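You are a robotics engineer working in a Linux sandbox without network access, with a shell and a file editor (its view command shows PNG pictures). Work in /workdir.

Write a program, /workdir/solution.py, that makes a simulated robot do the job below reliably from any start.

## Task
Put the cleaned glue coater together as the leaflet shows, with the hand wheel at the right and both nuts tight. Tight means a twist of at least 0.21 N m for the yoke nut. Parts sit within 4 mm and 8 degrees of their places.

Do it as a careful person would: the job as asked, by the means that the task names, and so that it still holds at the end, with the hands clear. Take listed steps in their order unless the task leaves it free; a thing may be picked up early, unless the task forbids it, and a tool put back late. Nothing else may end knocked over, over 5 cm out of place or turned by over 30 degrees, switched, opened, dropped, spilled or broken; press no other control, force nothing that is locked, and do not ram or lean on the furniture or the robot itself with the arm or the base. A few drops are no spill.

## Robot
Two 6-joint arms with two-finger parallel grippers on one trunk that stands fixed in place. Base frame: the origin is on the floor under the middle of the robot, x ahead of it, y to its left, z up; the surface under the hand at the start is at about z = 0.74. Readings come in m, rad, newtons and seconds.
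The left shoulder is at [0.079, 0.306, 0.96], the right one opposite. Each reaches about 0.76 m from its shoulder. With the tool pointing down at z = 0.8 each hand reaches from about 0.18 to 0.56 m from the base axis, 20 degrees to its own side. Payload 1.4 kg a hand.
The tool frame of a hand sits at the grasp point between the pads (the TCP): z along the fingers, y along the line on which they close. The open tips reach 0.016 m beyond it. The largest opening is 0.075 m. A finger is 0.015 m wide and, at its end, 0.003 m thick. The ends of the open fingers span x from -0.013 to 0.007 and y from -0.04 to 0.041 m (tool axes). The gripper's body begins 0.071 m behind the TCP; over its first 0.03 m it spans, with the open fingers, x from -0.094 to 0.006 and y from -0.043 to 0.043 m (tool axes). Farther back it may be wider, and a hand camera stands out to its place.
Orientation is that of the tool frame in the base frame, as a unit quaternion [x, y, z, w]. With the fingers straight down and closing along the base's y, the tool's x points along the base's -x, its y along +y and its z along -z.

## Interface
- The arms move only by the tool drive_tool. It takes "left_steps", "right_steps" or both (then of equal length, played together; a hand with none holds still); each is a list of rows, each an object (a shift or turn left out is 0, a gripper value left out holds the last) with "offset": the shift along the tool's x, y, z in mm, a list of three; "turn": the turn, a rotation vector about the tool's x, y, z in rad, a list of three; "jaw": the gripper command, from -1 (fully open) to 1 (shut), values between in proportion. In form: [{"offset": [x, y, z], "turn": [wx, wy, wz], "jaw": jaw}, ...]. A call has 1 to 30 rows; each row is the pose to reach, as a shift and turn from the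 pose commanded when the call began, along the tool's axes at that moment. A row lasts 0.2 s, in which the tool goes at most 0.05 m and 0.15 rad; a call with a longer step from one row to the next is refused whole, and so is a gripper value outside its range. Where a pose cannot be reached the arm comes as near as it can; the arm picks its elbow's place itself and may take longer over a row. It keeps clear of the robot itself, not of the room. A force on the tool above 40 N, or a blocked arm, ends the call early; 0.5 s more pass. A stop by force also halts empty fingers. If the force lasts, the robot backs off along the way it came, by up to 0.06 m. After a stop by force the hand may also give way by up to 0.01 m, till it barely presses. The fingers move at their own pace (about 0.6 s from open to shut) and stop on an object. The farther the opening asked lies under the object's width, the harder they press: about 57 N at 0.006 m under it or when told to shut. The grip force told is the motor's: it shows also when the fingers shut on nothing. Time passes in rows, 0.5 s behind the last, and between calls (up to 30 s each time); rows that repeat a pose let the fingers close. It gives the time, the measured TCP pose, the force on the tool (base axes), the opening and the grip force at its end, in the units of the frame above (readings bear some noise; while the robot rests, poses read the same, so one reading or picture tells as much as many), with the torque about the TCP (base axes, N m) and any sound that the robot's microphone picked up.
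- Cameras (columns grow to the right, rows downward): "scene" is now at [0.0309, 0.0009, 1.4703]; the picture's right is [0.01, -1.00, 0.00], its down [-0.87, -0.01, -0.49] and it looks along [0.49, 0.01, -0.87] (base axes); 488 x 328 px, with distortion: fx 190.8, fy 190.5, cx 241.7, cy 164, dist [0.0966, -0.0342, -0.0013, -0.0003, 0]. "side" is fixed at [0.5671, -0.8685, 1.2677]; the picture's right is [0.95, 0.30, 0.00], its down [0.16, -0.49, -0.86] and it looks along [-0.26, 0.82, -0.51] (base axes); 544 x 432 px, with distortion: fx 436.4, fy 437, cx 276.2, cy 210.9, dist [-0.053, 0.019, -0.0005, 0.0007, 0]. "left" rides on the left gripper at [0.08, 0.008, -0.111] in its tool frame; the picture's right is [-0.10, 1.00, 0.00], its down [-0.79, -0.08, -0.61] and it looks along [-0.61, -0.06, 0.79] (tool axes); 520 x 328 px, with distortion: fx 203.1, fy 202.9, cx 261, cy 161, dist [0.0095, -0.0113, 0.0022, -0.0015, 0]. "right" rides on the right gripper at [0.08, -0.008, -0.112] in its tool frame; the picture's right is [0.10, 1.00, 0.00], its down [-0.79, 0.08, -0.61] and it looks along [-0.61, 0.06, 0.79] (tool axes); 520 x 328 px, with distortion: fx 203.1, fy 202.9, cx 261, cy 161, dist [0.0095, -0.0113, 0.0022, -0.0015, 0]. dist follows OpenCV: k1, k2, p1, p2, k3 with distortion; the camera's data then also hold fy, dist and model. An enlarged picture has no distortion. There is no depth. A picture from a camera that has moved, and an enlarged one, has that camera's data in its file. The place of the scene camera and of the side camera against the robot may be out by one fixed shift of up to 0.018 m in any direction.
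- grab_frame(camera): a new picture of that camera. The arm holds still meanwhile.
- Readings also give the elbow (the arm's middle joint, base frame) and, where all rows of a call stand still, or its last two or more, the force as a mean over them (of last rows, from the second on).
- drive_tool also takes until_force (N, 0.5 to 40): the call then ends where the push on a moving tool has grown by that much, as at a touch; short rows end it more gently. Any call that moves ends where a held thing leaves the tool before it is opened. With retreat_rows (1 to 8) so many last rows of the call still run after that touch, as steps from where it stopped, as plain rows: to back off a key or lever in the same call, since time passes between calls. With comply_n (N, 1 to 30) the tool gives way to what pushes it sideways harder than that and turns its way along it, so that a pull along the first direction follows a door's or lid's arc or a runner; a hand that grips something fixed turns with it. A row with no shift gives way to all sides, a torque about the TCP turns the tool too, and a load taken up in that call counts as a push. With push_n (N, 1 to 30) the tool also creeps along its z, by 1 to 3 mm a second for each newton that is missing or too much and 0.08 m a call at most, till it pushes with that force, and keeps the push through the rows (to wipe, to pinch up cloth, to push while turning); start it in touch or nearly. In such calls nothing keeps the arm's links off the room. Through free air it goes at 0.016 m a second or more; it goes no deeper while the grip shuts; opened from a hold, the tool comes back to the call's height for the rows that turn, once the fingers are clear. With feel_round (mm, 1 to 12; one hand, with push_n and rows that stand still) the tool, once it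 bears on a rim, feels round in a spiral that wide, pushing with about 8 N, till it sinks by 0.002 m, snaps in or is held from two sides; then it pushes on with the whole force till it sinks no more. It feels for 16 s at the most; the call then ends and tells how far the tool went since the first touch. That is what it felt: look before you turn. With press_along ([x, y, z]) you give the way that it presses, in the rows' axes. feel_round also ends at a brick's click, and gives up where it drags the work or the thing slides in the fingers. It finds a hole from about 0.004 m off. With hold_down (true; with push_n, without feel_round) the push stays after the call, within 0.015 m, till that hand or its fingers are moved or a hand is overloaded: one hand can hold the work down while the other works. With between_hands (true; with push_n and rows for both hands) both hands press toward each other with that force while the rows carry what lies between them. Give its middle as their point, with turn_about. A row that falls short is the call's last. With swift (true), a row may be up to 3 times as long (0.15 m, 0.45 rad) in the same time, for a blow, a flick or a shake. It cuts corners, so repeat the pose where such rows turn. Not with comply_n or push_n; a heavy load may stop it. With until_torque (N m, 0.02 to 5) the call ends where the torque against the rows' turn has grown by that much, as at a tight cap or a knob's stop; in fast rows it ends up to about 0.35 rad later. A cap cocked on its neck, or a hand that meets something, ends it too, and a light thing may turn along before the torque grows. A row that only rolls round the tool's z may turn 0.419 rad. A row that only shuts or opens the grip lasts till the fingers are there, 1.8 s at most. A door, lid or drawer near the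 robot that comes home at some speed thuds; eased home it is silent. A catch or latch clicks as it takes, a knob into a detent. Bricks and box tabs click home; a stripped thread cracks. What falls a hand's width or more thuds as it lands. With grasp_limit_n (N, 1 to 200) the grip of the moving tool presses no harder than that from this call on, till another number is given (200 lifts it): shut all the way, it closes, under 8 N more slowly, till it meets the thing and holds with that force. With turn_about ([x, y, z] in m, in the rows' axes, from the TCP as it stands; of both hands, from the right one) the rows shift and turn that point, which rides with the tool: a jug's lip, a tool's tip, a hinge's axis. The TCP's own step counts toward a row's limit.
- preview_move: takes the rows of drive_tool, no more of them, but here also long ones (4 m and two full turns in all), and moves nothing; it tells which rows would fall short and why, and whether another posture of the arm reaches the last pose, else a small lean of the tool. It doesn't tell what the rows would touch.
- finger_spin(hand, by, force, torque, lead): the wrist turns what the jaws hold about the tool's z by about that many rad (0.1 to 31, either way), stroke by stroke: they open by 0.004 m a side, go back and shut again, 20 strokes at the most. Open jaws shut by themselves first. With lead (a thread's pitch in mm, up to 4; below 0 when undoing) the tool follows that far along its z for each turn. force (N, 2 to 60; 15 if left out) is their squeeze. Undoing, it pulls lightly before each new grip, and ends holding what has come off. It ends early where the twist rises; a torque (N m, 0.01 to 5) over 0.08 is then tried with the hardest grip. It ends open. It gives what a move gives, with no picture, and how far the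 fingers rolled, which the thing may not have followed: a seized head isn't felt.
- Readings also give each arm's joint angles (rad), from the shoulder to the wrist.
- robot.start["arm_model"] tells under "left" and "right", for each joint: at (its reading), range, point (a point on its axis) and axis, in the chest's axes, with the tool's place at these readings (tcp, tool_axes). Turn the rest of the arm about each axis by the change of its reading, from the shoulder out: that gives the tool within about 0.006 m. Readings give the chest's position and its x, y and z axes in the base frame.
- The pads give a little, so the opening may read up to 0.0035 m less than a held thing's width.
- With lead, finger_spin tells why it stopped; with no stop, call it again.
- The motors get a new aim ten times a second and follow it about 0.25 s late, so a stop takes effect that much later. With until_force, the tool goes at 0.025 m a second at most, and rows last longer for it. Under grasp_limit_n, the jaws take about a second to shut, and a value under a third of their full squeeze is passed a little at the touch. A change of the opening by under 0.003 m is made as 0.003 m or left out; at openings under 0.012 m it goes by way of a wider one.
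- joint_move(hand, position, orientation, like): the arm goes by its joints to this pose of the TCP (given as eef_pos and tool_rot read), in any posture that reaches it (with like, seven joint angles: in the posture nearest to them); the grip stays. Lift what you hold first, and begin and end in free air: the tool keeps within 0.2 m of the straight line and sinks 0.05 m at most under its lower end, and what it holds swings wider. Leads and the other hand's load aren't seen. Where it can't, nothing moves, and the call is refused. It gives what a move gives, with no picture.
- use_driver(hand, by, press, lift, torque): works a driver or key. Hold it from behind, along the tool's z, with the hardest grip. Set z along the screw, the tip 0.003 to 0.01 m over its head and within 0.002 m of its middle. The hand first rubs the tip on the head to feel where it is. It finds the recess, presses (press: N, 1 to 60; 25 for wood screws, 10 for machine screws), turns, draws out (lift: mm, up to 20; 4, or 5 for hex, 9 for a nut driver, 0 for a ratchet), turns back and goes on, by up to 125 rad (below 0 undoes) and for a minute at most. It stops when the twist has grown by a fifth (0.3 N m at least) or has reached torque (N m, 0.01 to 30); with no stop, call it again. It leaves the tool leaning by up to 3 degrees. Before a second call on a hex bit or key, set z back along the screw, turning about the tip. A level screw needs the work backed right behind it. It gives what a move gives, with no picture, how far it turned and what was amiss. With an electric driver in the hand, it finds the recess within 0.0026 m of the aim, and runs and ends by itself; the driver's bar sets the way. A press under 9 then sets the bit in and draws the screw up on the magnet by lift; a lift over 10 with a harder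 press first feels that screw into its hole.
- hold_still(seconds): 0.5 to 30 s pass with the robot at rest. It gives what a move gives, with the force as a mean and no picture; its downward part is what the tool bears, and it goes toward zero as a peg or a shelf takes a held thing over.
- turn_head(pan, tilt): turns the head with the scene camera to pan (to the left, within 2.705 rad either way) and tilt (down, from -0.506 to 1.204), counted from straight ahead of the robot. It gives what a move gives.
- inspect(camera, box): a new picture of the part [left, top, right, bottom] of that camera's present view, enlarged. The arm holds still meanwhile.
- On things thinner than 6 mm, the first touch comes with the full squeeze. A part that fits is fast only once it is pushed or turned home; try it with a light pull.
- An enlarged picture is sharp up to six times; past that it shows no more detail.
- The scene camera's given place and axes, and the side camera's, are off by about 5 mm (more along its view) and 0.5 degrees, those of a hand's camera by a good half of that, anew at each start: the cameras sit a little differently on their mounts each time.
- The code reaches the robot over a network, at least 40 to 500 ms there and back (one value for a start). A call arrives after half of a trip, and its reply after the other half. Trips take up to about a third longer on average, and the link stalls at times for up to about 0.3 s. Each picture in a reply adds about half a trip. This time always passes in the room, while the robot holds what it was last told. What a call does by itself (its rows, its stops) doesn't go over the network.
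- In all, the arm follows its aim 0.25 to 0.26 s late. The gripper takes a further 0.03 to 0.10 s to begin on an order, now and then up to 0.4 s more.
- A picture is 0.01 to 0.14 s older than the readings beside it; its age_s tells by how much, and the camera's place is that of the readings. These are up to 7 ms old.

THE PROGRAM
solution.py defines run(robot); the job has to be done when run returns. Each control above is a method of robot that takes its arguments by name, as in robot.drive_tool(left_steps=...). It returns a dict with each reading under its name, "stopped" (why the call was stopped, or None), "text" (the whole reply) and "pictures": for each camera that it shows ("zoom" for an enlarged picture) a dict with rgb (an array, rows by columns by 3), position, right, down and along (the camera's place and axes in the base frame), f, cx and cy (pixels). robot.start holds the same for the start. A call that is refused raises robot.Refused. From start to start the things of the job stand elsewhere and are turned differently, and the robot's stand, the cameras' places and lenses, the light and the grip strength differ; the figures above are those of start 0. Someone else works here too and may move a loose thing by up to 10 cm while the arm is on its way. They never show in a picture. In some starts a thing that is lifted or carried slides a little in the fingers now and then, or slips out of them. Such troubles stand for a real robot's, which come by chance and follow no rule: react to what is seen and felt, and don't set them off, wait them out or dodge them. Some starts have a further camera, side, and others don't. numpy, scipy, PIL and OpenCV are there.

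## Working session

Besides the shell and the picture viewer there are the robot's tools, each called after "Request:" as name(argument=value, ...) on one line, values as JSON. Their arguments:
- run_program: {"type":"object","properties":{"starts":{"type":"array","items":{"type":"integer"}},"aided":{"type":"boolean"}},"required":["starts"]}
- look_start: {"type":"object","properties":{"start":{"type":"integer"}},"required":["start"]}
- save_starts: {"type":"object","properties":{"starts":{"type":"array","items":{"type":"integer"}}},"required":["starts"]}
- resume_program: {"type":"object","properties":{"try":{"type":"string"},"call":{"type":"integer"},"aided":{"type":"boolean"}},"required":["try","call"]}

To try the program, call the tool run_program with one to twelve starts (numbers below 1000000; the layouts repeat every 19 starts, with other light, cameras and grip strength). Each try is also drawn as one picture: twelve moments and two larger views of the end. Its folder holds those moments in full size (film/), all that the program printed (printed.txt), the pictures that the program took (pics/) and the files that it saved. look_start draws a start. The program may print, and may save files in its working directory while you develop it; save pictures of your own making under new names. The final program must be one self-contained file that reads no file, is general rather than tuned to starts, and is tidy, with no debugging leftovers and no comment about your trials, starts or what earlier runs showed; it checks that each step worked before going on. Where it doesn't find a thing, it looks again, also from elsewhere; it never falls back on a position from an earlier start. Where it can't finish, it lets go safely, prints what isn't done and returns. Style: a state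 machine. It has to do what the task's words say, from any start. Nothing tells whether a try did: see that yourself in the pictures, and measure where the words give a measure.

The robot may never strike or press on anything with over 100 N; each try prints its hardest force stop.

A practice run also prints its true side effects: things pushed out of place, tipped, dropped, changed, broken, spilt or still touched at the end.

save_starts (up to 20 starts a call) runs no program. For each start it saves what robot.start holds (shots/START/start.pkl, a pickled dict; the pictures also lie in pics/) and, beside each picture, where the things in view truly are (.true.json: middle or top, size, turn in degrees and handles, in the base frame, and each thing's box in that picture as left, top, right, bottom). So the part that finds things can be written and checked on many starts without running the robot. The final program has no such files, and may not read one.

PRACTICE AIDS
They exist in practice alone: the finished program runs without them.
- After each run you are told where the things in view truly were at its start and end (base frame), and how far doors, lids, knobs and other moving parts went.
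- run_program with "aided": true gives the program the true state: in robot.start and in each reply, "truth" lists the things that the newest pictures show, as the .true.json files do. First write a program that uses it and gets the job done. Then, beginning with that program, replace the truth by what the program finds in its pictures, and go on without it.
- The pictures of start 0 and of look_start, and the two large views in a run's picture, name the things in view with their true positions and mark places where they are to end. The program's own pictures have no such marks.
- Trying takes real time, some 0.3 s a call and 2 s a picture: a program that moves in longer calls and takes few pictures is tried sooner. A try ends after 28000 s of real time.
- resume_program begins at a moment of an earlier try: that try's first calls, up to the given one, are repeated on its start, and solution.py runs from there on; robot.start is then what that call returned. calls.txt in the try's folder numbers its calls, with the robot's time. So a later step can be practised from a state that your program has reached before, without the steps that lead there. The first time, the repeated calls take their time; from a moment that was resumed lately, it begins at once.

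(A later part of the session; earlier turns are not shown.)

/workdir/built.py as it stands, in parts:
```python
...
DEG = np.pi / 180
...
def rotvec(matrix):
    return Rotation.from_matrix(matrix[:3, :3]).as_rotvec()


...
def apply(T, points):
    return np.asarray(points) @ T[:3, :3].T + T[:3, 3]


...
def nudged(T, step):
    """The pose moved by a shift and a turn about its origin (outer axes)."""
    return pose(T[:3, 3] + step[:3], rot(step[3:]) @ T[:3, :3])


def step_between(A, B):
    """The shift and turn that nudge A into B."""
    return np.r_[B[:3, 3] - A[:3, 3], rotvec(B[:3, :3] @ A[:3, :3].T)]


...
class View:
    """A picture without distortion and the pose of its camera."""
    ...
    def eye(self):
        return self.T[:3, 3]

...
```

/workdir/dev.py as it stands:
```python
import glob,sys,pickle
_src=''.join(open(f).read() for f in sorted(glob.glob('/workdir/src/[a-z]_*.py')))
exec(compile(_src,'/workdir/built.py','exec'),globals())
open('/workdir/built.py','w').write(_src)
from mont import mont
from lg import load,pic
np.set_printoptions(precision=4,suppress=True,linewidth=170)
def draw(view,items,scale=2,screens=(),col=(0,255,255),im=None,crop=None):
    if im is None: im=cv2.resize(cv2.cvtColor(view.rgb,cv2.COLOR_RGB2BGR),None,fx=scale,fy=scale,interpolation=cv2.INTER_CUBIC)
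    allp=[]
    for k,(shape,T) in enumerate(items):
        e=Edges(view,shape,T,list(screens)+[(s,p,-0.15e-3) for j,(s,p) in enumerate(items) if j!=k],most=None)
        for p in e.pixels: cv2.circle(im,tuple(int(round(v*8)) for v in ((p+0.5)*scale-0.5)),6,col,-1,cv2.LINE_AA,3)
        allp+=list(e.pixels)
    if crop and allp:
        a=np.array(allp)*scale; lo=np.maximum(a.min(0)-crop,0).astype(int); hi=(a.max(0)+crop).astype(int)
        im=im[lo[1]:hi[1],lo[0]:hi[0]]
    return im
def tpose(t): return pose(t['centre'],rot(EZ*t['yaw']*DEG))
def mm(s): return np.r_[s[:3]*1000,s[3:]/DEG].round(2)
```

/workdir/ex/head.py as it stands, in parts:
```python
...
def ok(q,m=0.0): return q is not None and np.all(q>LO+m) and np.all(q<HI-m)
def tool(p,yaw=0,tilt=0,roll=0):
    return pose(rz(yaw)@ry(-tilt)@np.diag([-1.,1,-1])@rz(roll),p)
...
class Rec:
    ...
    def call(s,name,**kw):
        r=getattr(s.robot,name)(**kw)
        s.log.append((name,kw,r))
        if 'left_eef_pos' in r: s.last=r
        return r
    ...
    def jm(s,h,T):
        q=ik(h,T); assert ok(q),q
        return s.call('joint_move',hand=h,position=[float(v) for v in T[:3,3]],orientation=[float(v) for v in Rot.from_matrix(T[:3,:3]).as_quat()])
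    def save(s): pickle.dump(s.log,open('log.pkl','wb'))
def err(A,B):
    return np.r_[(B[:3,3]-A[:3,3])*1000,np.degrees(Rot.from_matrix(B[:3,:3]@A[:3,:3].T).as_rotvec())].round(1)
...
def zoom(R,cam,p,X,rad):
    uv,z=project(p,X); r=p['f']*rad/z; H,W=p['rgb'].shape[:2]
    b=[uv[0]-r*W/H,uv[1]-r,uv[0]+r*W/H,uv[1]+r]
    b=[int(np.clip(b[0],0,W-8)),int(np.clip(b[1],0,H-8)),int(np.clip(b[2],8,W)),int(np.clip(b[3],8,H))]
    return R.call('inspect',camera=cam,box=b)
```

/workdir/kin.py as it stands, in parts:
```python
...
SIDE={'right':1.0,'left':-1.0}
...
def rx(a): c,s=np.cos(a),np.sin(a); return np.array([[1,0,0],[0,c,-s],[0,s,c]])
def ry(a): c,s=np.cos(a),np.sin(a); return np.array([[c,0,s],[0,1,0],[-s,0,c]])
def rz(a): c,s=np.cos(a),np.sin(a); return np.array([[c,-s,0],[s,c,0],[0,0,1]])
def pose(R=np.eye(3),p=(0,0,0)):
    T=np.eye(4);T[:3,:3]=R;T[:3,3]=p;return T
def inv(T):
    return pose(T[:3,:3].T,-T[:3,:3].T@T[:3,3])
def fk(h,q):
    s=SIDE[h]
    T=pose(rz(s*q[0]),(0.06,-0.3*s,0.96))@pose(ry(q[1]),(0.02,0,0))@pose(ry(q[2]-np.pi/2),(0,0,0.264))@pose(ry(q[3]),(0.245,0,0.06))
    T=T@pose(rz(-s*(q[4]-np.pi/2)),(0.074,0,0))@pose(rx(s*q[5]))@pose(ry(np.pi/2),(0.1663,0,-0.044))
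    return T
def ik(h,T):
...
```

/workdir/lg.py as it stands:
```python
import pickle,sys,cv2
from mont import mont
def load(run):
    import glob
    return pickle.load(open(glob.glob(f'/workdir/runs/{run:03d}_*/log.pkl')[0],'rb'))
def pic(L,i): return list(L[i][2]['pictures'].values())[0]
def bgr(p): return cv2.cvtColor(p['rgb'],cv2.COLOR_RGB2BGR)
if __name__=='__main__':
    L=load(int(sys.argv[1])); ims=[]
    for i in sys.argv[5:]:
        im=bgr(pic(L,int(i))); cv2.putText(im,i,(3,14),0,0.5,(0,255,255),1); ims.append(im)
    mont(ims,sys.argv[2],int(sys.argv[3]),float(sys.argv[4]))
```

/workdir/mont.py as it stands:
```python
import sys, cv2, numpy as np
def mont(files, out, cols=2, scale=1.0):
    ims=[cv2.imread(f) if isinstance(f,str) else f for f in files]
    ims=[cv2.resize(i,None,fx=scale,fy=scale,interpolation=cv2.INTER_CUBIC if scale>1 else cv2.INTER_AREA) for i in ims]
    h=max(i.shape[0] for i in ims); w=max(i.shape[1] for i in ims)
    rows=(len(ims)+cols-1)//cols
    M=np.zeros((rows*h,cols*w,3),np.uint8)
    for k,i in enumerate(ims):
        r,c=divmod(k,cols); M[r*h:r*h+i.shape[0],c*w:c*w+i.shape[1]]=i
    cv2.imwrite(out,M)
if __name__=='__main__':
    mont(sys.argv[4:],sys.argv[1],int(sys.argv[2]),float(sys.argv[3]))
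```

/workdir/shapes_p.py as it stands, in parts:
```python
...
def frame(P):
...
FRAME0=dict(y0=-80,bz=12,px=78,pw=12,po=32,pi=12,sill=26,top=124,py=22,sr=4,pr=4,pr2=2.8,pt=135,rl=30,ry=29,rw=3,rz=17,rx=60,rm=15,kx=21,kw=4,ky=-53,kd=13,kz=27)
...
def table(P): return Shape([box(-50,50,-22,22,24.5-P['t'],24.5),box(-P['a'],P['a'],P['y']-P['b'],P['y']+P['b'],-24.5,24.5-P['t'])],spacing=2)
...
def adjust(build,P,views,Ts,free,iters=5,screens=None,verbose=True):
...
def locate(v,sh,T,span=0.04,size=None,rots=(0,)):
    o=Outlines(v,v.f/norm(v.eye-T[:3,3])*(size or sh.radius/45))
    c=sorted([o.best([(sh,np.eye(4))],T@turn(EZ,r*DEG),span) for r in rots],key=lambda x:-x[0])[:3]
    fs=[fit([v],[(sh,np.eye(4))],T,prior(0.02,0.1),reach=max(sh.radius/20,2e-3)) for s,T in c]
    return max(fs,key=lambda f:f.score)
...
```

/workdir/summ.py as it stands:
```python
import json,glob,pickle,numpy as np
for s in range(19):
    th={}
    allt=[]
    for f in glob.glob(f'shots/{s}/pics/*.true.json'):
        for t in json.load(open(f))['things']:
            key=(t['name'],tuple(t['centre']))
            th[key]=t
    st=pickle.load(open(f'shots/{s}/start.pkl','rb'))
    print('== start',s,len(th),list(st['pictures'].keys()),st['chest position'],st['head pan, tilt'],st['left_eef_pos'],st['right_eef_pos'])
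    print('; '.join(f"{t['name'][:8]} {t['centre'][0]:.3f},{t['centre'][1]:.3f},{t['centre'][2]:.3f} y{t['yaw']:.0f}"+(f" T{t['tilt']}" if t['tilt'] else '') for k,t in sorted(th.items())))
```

View /workdir/v/a.png

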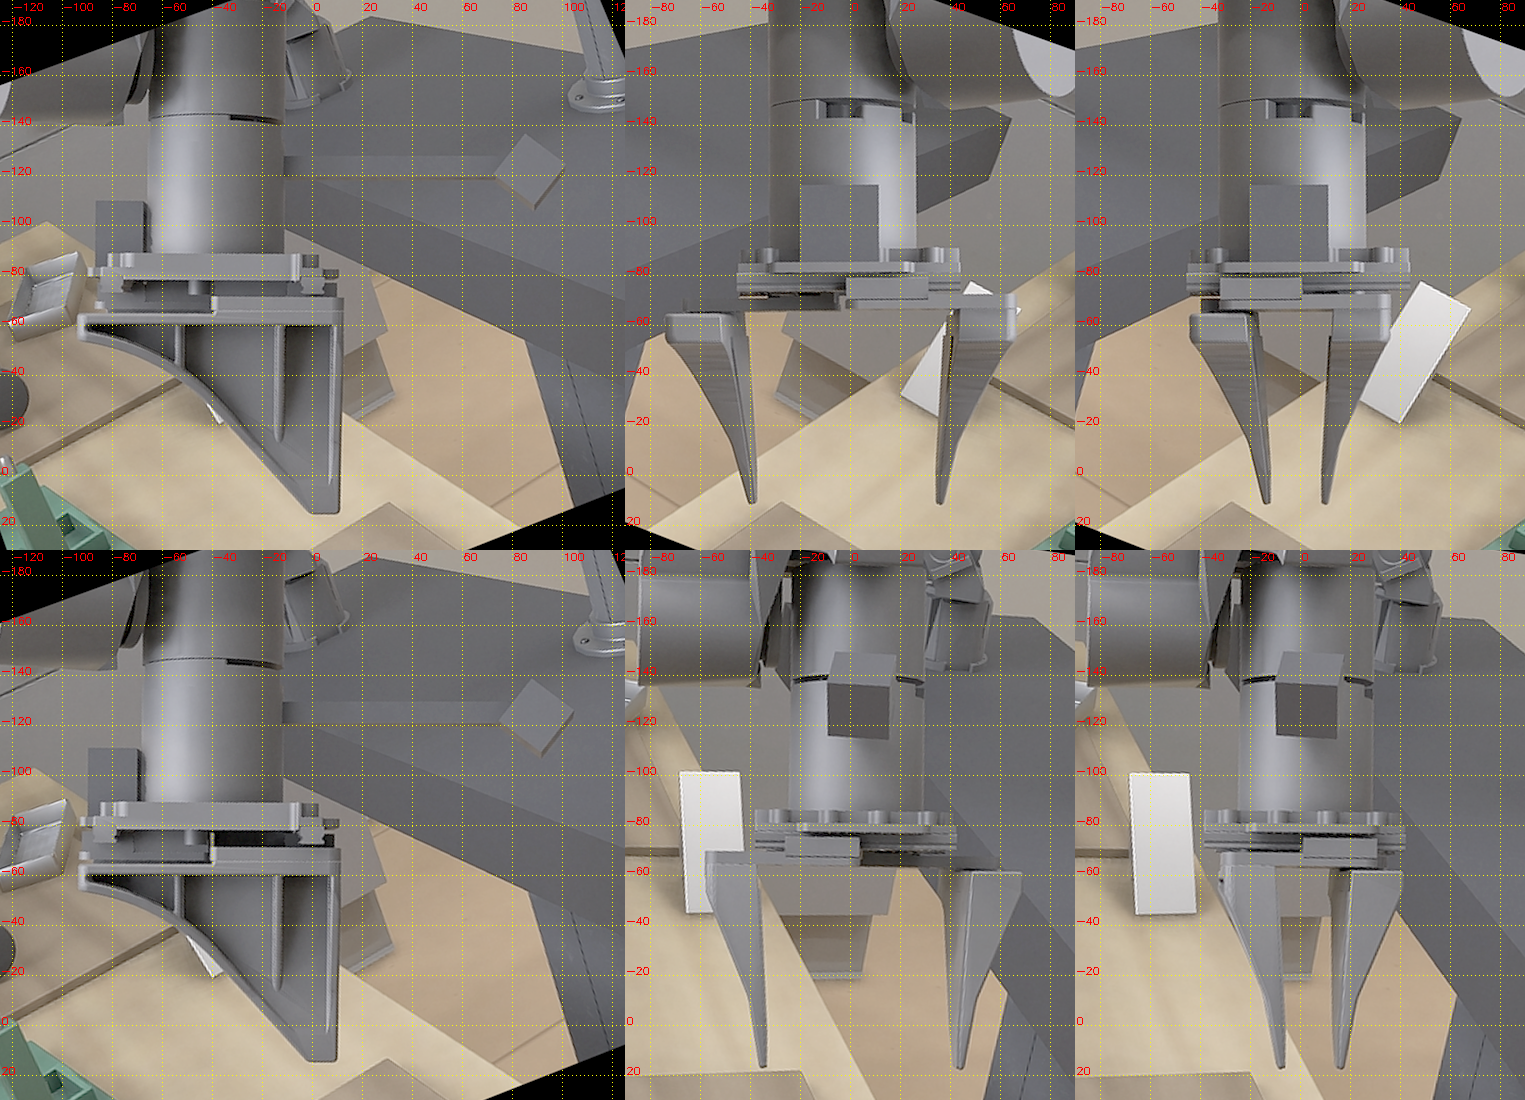

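View /workdir/v/b.png

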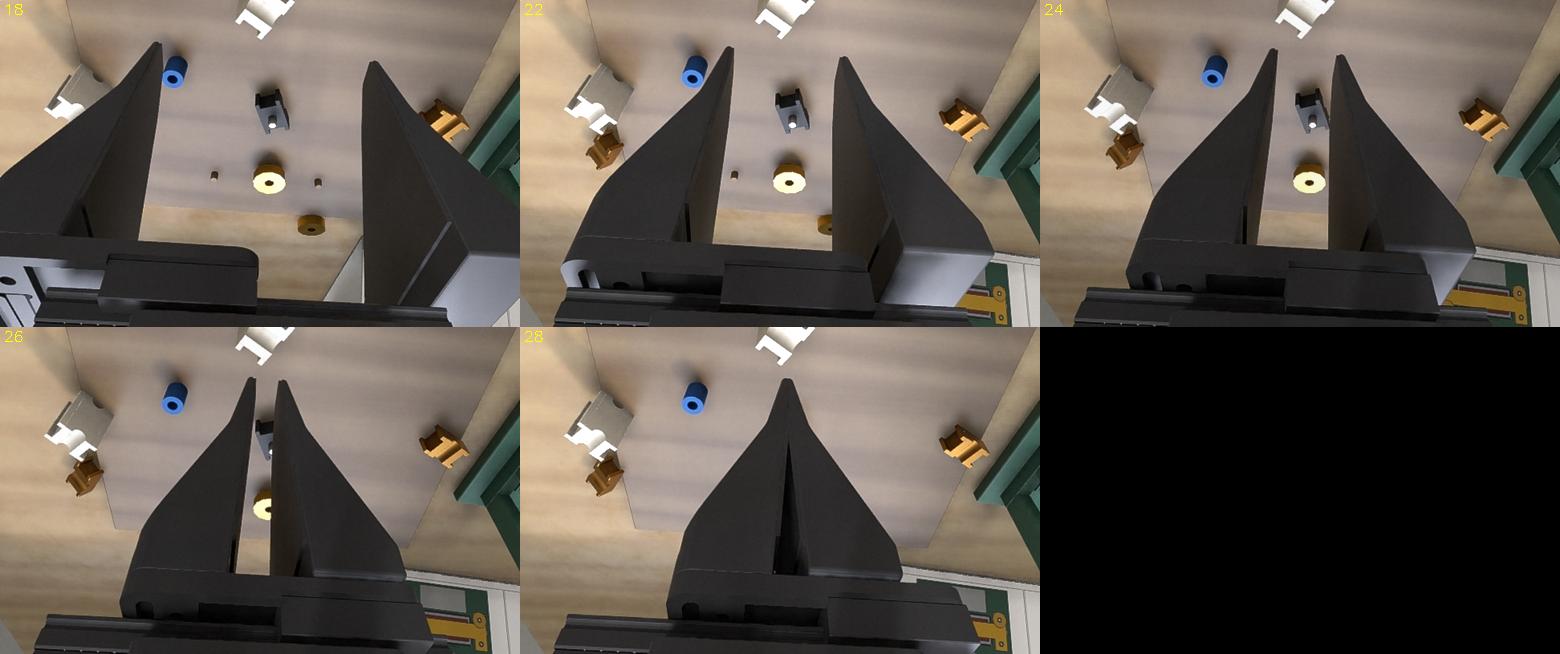

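```bash
cd /workdir; cat > calib.py <<'EOF'
from shapes_p import *
import kin
from scipy.optimize import least_squares
FR=dict(FRAME0); FR.update(y0=-80,bz=11.6,px=78,pw=11.5,po=31.65,pi=12.35,sill=26,top=121.3,py=22,sr=3.7,pr=3.6,pr2=2.6,pt=133.4,ry=29.8,rw=1.5,rz=16,rx=60.5,rm=14.5,kx=20.4,ky=-54.1,kd=12.5,kz=26)
sh=frame(FR)
L=load(6); t=L[0][2]['truth'][0]; T0=tpose(t)@pose((0,0.0175,-0.074))
D={'right':[],'left':[]}
for i,e in enumerate(L):
    if len(e)>3 and isinstance(e[3],str):
        v=View(pic(L,i)); f=locate(v,sh,T0,0.04,2e-3,(-4,0,4))
        if f.share>0.45: D[e[4]].append((e[5],v.T,inv(v.T)@f.T,L[i-1][2],e[6],f.information))
        print(i,round(f.share,2),end='; ')
pickle.dump((D,T0),open('cal6.pkl','wb'))
EOF
python3 calib.py; cat > calib2.py <<'EOF'
from dev import *
import kin
from scipy.optimize import least_squares
D,T0=pickle.load(open('cal6.pkl','rb'))
def joints(h,q):
    s=kin.SIDE[h]; P=kin.pose
    Ts=[P(kin.rz(s*q[0]),(0.06,-0.3*s,0.96))]
    for M in (P(kin.ry(q[1]),(0.02,0,0)),P(kin.ry(q[2]-np.pi/2),(0,0,0.264)),P(kin.ry(q[3]),(0.245,0,0.06)),P(kin.rz(-s*(q[4]-np.pi/2)),(0.074,0,0)),P(kin.rx(s*q[5]))): Ts.append(Ts[-1]@M)
    ax=[Ts[0][:3,2]*s,Ts[1][:3,1],Ts[2][:3,1],Ts[3][:3,1],-s*Ts[4][:3,2],s*Ts[5][:3,0]]
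    return Ts,ax
def grav(h,q):
    Ts,ax=joints(h,q)
    ms=[(1,1.47,(0,0,0.13)),(2,0.98,(0.12,0,0.05)),(3,0.47,(0.06,0,0.03)),(4,0.4,(0.0,0,0)),(5,0.75,(0.07,0,0))]
    return np.array([sum(ax[j]@np.cross(apply(Ts[k],c)-Ts[j][:3,3],[0,0,-9.81*m]) for k,m,c in ms if k>=j) for j in range(6)])
if __name__=='__main__':
 for h in D:
    d=D[h]
    mounts=[inv(kin.fk(h,q))@C for q,C,*_ in d]
    M=pose(np.mean([m[:3,3] for m in mounts],0),Rotation.from_matrix([m[:3,:3] for m in mounts]).mean().as_matrix())
    print(h,len(d),'mount',M[:3,3],rotvec(M))
    qs=[kin.ik(h,C@inv(M)) for q,C,*_ in d]
    G=[grav(h,q) for q in qs]
    def res(x,mode,raw=False):
        out=[];F=nudged(T0,np.r_[x[:3],0,0,x[3]]); Mt=M@nudged(np.eye(4),x[4:10])
        for q,g,(_,C,O,r,Tc,_) in zip(qs,G,d):
            dq=x[10:16]*(mode>0)+x[16:22]*g*(mode>1)+x[22:28]*np.tanh(g/0.05)*(mode==3)+x[22:28]*(q-np.mean(qs,0))*(mode==4)
            if mode==5: dq=dq+x[22:28]*np.sin(q)+x[28:34]*np.cos(q)
            A=kin.fk(h,q+dq); B=F@inv(O)@inv(Mt)
            s=step_between(A,B); out.append(np.r_[s[:3]/1e-3,s[3:]/(0.2*DEG)])
        if raw: return np.array(out)*[1,1,1,.2,.2,.2]
        return np.r_[np.ravel(out),x[:3]/0.5e-3,x[3]/(0.4*DEG),x[4:7]/3e-3,x[7:10]/(0.4*DEG),x[10:]/0.05]
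    print('raw',np.sqrt((res(np.zeros(34),0,True)**2).mean(0)))
    for mode in range(6):
        r=least_squares(res,np.zeros(34),args=(mode,),x_scale=0.01,loss='soft_l1')
        print(mode,'rms',np.sqrt((res(r.x,mode,True)**2).mean(0)).round(2),'frame',(r.x[:4]*[1e3,1e3,1e3,57]).round(1),'mount',mm(r.x[4:10]))
        if mode: print('     dq',(r.x[10:16]/DEG).round(2),'c',(r.x[16:22]/DEG).round(2),(r.x[22:34]/DEG).round(2))
    print('G',np.mean(G,0),np.std(G,0))
EOF
python3 calib2.py
```

```text
32 0.7; 35 0.7; 38 0.72; 41 0.71; 44 0.68; 47 0.68; 50 0.68; 53 0.69; 56 0.71; 59 0.68; 62 0.72; 65 0.52; 68 0.64; 71 0.69; 74 0.75; 77 0.76; 80 0.72; 83 0.74; 86 0.72; 89 0.74; 92 0.64; 95 0.74; 99 0.7; 102 0.67; 105 0.67; 108 0.63; 111 0.7; 114 0.71; 117 0.71; 120 0.68; 123 0.66; 126 0.7; 129 0.68; 132 0.68; 135 0.68; 138 0.57; 141 0.74; 144 0.71; 147 0.68; 150 0.69; 153 0.6; 156 0.65; 159 0.71; 162 0.67; right 22 mount [ 0.0804 -0.0095 -0.1125] [-0.533  -0.4848  1.4161]
raw [5.9405 2.6375 2.4984 0.5387 1.0483 2.7451]
0 rms [1.05 2.13 1.94 0.56 0.49 0.24] frame [ 1.8 -0.3  0.2  0.9] mount [ 5.27 -2.64 -1.48 -0.2  -1.99  0.37]
1 rms [1.12 1.32 1.78 0.32 0.17 0.23] frame [3.5 0.3 0.  0.9] mount [ 0.47 -2.11 -2.25 -0.31 -0.54 -0.27]
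     dq [ 0.47  0.14  0.2  -0.7   1.15  1.85] c [0. 0. 0. 0. 0. 0.] [0. 0. 0. 0. 0. 0. 0. 0. 0. 0. 0. 0.]
2 rms [1.   1.49 1.81 0.33 0.16 0.23] frame [2.6 0.3 0.1 0.9] mount [ 0.54 -2.51 -2.14 -0.28 -0.53 -0.28]
     dq [ 0.52 -0.32  0.96 -0.84  1.16  1.88] c [-0.    0.04 -0.11  0.31 -0.19  0.  ] [0. 0. 0. 0. 0. 0. 0. 0. 0. 0. 0. 0.]
3 rms [0.99 1.53 1.8  0.31 0.16 0.23] frame [2.6 0.3 0.1 0.9] mount [ 0.55 -2.51 -2.14 -0.28 -0.54 -0.28]
     dq [ 0.53 -0.17  0.58 -0.44  1.14  1.89] c [-0.    0.04 -0.14  0.36 -0.85  0.  ] [-0.   -0.17  0.58 -0.44  0.11  0.    0.    0.    0.    0.    0.    0.  ]
4 rms [0.79 1.06 1.82 0.31 0.16 0.24] frame [3.4 0.3 0.2 0.8] mount [ 0.58 -2.91 -0.49 -0.29 -0.5  -0.27]
     dq [ 0.44 -0.2   0.92 -0.47  1.11  1.92] c [ 0.    0.01 -0.16  0.29  1.41 -0.  ] [ 0.5   0.72  0.52 -0.02  0.93  0.07  0.    0.    0.    0.    0.    0.  ]
5 rms [0.79 0.96 1.75 0.28 0.15 0.24] frame [3.1 0.3 0.2 0.8] mount [ 0.66 -3.05 -1.05 -0.3  -0.48 -0.27]
     dq [-1.35 -0.63  1.34 -0.41 -0.78  1.95] c [ 0.   -0.02 -0.25  0.43  0.98 -0.  ] [ 1.22  1.06  0.15 -0.14  2.05  0.03  1.51  0.56 -0.57 -0.17 -0.88 -0.03]
G [0.     7.1976 5.8192 0.6475 0.0369 0.    ] [0.     2.6114 0.2283 0.1866 0.1258 0.    ]
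left 22 mount [ 0.0798  0.0084 -0.1117] [-0.4963 -0.5482  1.6022]
raw [7.2057 3.4043 2.8805 1.5752 1.3215 0.6214]
0 rms [1.69 1.68 3.37 0.53 1.04 0.34] frame [2.1 2.9 0.4 0.1] mount [-3.17 -6.21 -6.94 -1.72  0.74 -0.3 ]
1 rms [1.11 0.88 2.59 0.23 0.18 0.17] frame [ 8.4 -0.4  0.1 -0.2] mount [-0.29 -2.11 -5.84 -0.29  0.53  0.34]
     dq [-0.46  0.24  0.13 -1.49 -1.55  0.04] c [0. 0. 0. 0. 0. 0.] [0. 0. 0. 0. 0. 0. 0. 0. 0. 0. 0. 0.]
2 rms [0.98 0.97 2.5  0.22 0.12 0.17] frame [ 7.2 -0.4  0.1 -0.2] mount [-0.28 -3.49 -5.36 -0.42  0.52  0.33]
     dq [-0.36 -0.37 -2.57 -1.21 -1.47  0.1 ] c [0.   0.06 0.45 0.08 0.61 0.  ] [0. 0. 0. 0. 0. 0. 0. 0. 0. 0. 0. 0.]
3 rms [0.91 0.97 2.49 0.22 0.12 0.17] frame [ 7.2 -0.4  0.1 -0.2] mount [-0.28 -3.53 -5.35 -0.43  0.52  0.32]
     dq [-0.35 -0.2  -1.52 -2.58 -1.46  0.11] c [-0.    0.06  0.53 -0.03  0.52  0.  ] [ 0.   -0.2  -1.52  1.44  0.02  0.    0.    0.    0.    0.    0.    0.  ]
4 rms [1.01 0.89 2.53 0.21 0.13 0.17] frame [ 6.  -0.4  0.1 -0.2] mount [-0.34 -3.95 -4.2  -0.43  0.47  0.31]
     dq [-0.36 -1.56 -1.33 -0.98 -1.41  0.15] c [-0.    0.16  0.27 -0.07  0.49  0.  ] [ 0.46 -0.71 -0.07 -0.57  0.09  0.04  0.    0.    0.    0.    0.    0.  ]
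5 rms [1.02 0.86 2.53 0.21 0.1  0.17] frame [ 5.1 -0.4  0.1 -0.3] mount [-0.27 -4.04 -5.19 -0.41  0.45  0.31]
     dq [-1.15 -2.02 -0.72 -1.77 -2.15 -0.1 ] c [-0.    0.16  0.38 -0.37  0.43  0.  ] [ 0.7  -0.66 -1.17  0.32  0.8  -0.13  0.74  0.63  0.21  1.17  0.01  0.33]
G [ 0.      7.6745  5.778   0.5821  0.0698 -0.    ] [0.     2.1701 0.2568 0.2597 0.1467 0.    ]
```

```bash
cd /workdir; cat > calib3.py <<'EOF'
from calib2 import *
for h in D:
    d=D[h]
    mounts=[inv(kin.fk(h,q))@C for q,C,*_ in d]
    M=pose(np.mean([m[:3,3] for m in mounts],0),Rotation.from_matrix([m[:3,:3] for m in mounts]).mean().as_matrix())
    qs=np.array([kin.ik(h,C@inv(M)) for q,C,*_ in d]); G=[grav(h,q) for q in qs]
    mv=np.sign(np.diff(qs,axis=0,prepend=qs[:1]))
    def res(x,mode,raw=False):
        out=[];F=nudged(T0,np.r_[x[:3],0,0,x[3]]); Mt=M@nudged(np.eye(4),x[4:10])
        for q,g,m,(_,C,O,r,Tc,_) in zip(qs,G,mv,d):
            dq=x[10:16]+x[16:22]*g*(mode>0)+x[22:28]*m*(mode>1)
            O=O.copy(); O[:3,3]*=1+x[28]
            A=kin.fk(h,q+dq); B=F@inv(O)@inv(Mt)
            if mode>2: A=nudged(pose((0.06,-0.3*kin.SIDE[h],0.92)),x[29:35]*0.3)@pose((-0.06,0.3*kin.SIDE[h],-0.92))@A
            s=step_between(A,B); out.append(np.r_[s[:3]/1e-3,s[3:]/(0.2*DEG)])
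        if raw: return np.array(out)*[1,1,1,.2,.2,.2]
        return np.r_[np.ravel(out),x[:3]/0.5e-3,x[3]/(0.4*DEG),x[4:7]/3e-3,x[7:10]/(0.4*DEG),x[10:]/0.05]
    for mode in range(4):
        r=least_squares(res,np.zeros(35),args=(mode,),x_scale=0.01,loss='soft_l1')
        print(mode,'rms',np.median(np.abs(res(r.x,mode,True)),0).round(2),'frame',(r.x[:4]*[1e3,1e3,1e3,57]).round(1),'mount',mm(r.x[4:10]),'scale',r.x[28].round(4))
        print('     dq',(r.x[10:16]/DEG).round(2),'c',(r.x[16:22]/DEG).round(2),(r.x[22:28]/DEG).round(2),mm(r.x[29:35]*.3))
    print(res(r.x,mode,True).round(1).T)
EOF
python3 calib3.py
```

```text
0 rms [0.41 0.5  0.82 0.2  0.09 0.17] frame [1.5 0.3 0.3 1.1] mount [ 0.54 -1.77  1.6  -0.34 -0.55 -0.29] scale -0.0141
     dq [ 0.57 -0.04  0.97 -1.24  1.12  1.8 ] c [0. 0. 0. 0. 0. 0.] [0. 0. 0. 0. 0. 0.] [0. 0. 0. 0. 0. 0.]
1 rms [0.47 0.43 0.77 0.2  0.1  0.17] frame [0.9 0.2 0.3 1.1] mount [ 0.62 -2.2   1.91 -0.34 -0.56 -0.3 ] scale -0.0139
     dq [ 0.6  -0.43  1.04 -1.29  1.12  1.83] c [-0.    0.03 -0.01  0.26  0.03  0.  ] [0. 0. 0. 0. 0. 0.] [0. 0. 0. 0. 0. 0.]
2 rms [0.56 0.42 0.75 0.15 0.09 0.13] frame [0.8 0.2 0.3 1. ] mount [ 0.53 -2.08  1.83 -0.33 -0.48 -0.26] scale -0.0142
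     dq [ 0.64 -0.56  1.59 -1.42  1.21  1.94] c [-0.    0.05 -0.08  0.24 -0.28 -0.  ] [-0.03 -0.14 -0.07 -0.06 -0.05 -0.16] [0. 0. 0. 0. 0. 0.]
3 rms [0.43 0.5  0.42 0.05 0.06 0.13] frame [ 0.  -0.   0.   0.1] mount [-0.73 -1.72  2.22 -0.12 -0.2  -0.06] scale -0.0112
     dq [-0.4   1.03 -0.56 -0.71  0.64  2.11] c [0.   0.04 0.13 0.15 1.36 0.  ] [-0.01 -0.05 -0.01 -0.01 -0.07 -0.09] [-5.79  5.59 -4.21  0.04 -1.78 -0.04]
[[-0.3 -1.6 -1.3 -1.   0.8 -0.2  0.1 -0.1 -0.9  1.3 -0.   0.1 -0.   0.3  0.6  0.5 -0.5 -0.   0.2 -0.4  3.   0.7]
 [ 0.9  1.   0.5  0.1 -1.4 -0.8 -1.  -0.3  1.2  0.7  0.2 -0.5 -0.3 -0.3  0.1 -0.4  0.3  0.5  0.7  0.  -0.5 -0.8]
 [-0.2  0.1  0.3 -0.1  1.2 -0.2 -1.4 -0.1  0.5  0.9 -0.4 -0.1 -2.   0.2  0.9  0.6  0.3  0.4 -0.4 -0.6  0.1 -1. ]
 [-0.1  0.1  0.   0.  -0.   0.   0.3 -0.   0.   0.  -0.2 -0.1  0.  -0.  -0.1 -0.   0.1  0.  -0.1  0.1  0.1 -0.1]
 [-0.   0.1 -0.1 -0.1  0.2 -0.1 -0.1  0.  -0.   0.4 -0.  -0.  -0.1 -0.1  0.   0.1 -0.   0.   0.1  0.   0.2 -0.1]
 [-0.   0.3  0.1 -0.  -0.  -0.2  0.  -0.2  0.3 -0.6 -0.  -0.1  0.1 -0.1  0.2  0.   0.3  0.3  0.   0.2 -0.3 -0.1]]
0 rms [0.71 0.35 1.51 0.14 0.12 0.11] frame [ 6.5 -0.4  0.3 -0.2] mount [-0.61 -2.54 -3.1  -0.29  0.56  0.38] scale -0.0079
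     dq [-0.37 -0.    0.55 -1.64 -1.57  0.11] c [0. 0. 0. 0. 0. 0.] [0. 0. 0. 0. 0. 0.] [0. 0. 0. 0. 0. 0.]
1 rms [0.46 0.51 1.28 0.15 0.09 0.12] frame [ 3.8 -0.4  0.3 -0.3] mount [-0.91 -4.47 -1.34 -0.45  0.57  0.41] scale -0.0119
     dq [-0.18 -0.92 -1.18 -1.51 -1.49  0.25] c [-0.    0.07  0.32  0.35  0.79 -0.  ] [0. 0. 0. 0. 0. 0.] [0. 0. 0. 0. 0. 0.]
2 rms [0.57 0.6  1.12 0.11 0.08 0.1 ] frame [ 3.6 -0.4  0.2 -0.2] mount [-0.78 -4.19 -1.42 -0.39  0.49  0.36] scale -0.0111
     dq [-0.21 -1.28 -1.9  -1.61 -1.48  0.27] c [-0.    0.1   0.48  0.25  0.73  0.  ] [ 0.1  -0.15 -0.06  0.02  0.07 -0.06] [0. 0. 0. 0. 0. 0.]
3 rms [0.43 0.23 0.35 0.04 0.04 0.1 ] frame [ 0. -0.  0. -0.] mount [ 0.88 -3.34 -1.16 -0.26  0.08  0.  ] scale -0.0067
     dq [-0.56  0.31 -1.59 -1.13 -2.09  0.52] c [-0.    0.04  0.27  0.08  1.12 -0.  ] [ 0.06 -0.03  0.   -0.01 -0.03 -0.06] [-6.98  1.77 -3.86  0.56 -1.33  0.05]
[[ 0.   2.8 -0.4 -0.2 -0.5 -0.7  0.5  0.5 -0.1  0.1  0.5 -0.1 -0.2 -0.4  0.3 -0.3  0.2  1.1 -0.8 -0.9  0.9 -0.3]
 [ 0.3 -0.9 -0.1 -0.1  0.5 -0.7  0.1  1.  -0.2 -0.3  0.2 -0.   0.9  0.2 -0.7 -0.   0.1  2.1 -0.3 -1.3  0.1 -0.2]
 [ 0.6 -1.3  0.1  0.3  0.2 -0.9  0.2 -0.2 -0.5  1.   0.4 -0.3  1.4  0.8 -0.4 -0.3 -1.1  0.1  0.2  0.2 -0.5 -0.1]
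 [ 0.1 -0.1  0.   0.  -0.1  0.   0.1 -0.  -0.  -0.  -0.1  0.   0.1 -0.1  0.   0.  -0.1 -0.  -0.1  0.  -0.  -0.1]
 [ 0.1  0.  -0.1  0.  -0.  -0.1  0.2 -0.1 -0.   0.   0.1 -0.   0.  -0.1 -0.  -0.2 -0.   0.2 -0.   0.  -0.   0.1]
 [ 0.1 -0.4 -0.1 -0.1  0.1  0.1  0.1  0.  -0.2 -0.  -0.1  0.3  0.1 -0.1 -0.3  0.1 -0.1  0.  -0.   0.1  0.1  0.1]]
```

```bash
cd /workdir
cat >> ex/head.py <<'EOF'
class Cmd:
    def __init__(s,R,h,T):
        s.R=R;s.h=h;R.jm(h,T);s.C=T.copy();s.qc=ik(h,T)
    def rows(s,Ts,jaw=None):
        out=[]
        for T in Ts:
            D=inv(s.C)@T; r={'offset':[float(v) for v in D[:3,3]*1000],'turn':[float(v) for v in Rot.from_matrix(D[:3,:3]).as_rotvec()]}
            if jaw is not None: r['jaw']=jaw
            out.append(r)
        return out
    def goq(s,qs,**kw):
        Ts=[fk(s.h,q) for q in qs]
        r=s.R.call('drive_tool',**{s.h+'_steps':s.rows(Ts)},**kw); s.C=Ts[-1]; s.qc=qs[-1].copy()
        return ik(s.h,s.R.T(s.h))
EOF
cat ex/head.py > solution.py; cat >> solution.py <<'EOF'
def run(robot):
    R=Rec(robot); h='right'
    for hh in ('right','left'):
      for jaw in (-1,-0.3,0.4,1,-1):
        R.call('drive_tool',**{hh+'_steps':[{'jaw':jaw}]*2})
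        R.call('inspect',camera=hh,box=[160,115,360,241]); R.log[-1]+=('finger',hh,R.T(hh),R.last[hh+'_finger_gap'])
    T=tool((0.40,-0.12,0.90),0,np.radians(20))
    c=Cmd(R,h,T); q0=ik(h,T); rng=np.random.default_rng(0); out=[]
    q=ik(h,R.T(h))
    for n,amp in ((1,0.04),(4,0.04),(10,0.04),(2,0.1)):
        for k in range(10):
            qa=c.qc.copy(); qt=q0+rng.uniform(-1,1,6)*amp*np.array([.5,1,1,1,1,1])*(0.6 if amp>0.05 else 1)
            try: qn=c.goq([qa+(qt-qa)*(i+1)/n for i in range(n)])
            except robot.Refused as e: continue
            qh=c.goq([qt])
            out.append((n,amp,qa,qt,q,qn,qh)); q=qh
    pickle.dump(out,open('fr.pkl','wb'))
    f=np.array([.005,.012,.012,.007,.007,.01])
    for n in (2,5):
      for k in range(5):
        U=T.copy();U[2,3]+=0.012; qu=ik(h,U); sg=np.sign(q0-qu); qu=q0-sg*np.maximum(np.abs(q0-qu),0.012)
        q=c.goq([qu-sg*f]*2+[qu+(q0-qu)*(i+1)/n+sg*f for i in range(n)])
        e=err(T,R.T(h)); 
        U=T.copy();U[2,3]-=0.005; q1=ik(h,U); qa=c.qc.copy()
        q=c.goq([qa+(q1-q0)*(i+1)/n for i in range(n)])
        print(n,e,err(U,R.T(h)),(c.qc-q).round(4))
    tr=[t for t in robot.start['truth'] if t['name']=='feed table'][0]
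    X=np.array(tr['centre']);h='left'
    for daz,el in ((0,30),(60,50),(-60,50),(-100,55),(20,65)):
        az=np.arctan2(X[1]-0.3,X[0]-0.06)+np.radians(daz)
        T=tool((0,0,0),az,np.radians(el-18)); d=rz(az)@np.array([np.sin(np.radians(el)),0,-np.cos(np.radians(el))])
        T[:3,3]=X-d*0.25-T[:3,:3]@np.array([0.08,0,-0.111])
        if not ok(ik(h,T),0.03): continue
        try:
            V=T.copy();V[2,3]=0.95
            if ok(ik(h,V)): R.jm(h,V)
            R.jm(h,T)
        except robot.Refused: continue
        R.call('hold_still',seconds=0.6)
        p=R.call('grab_frame',camera=h)['pictures'][h]; zoom(R,h,p,X,0.07); R.log[-1]+=(tr,)
    zoom(R,'side',robot.start['pictures']['side'],X,0.07); R.log[-1]+=(tr,)
    R.save()
    print('\n'*1500)
EOF
```

```text
(no output)
```

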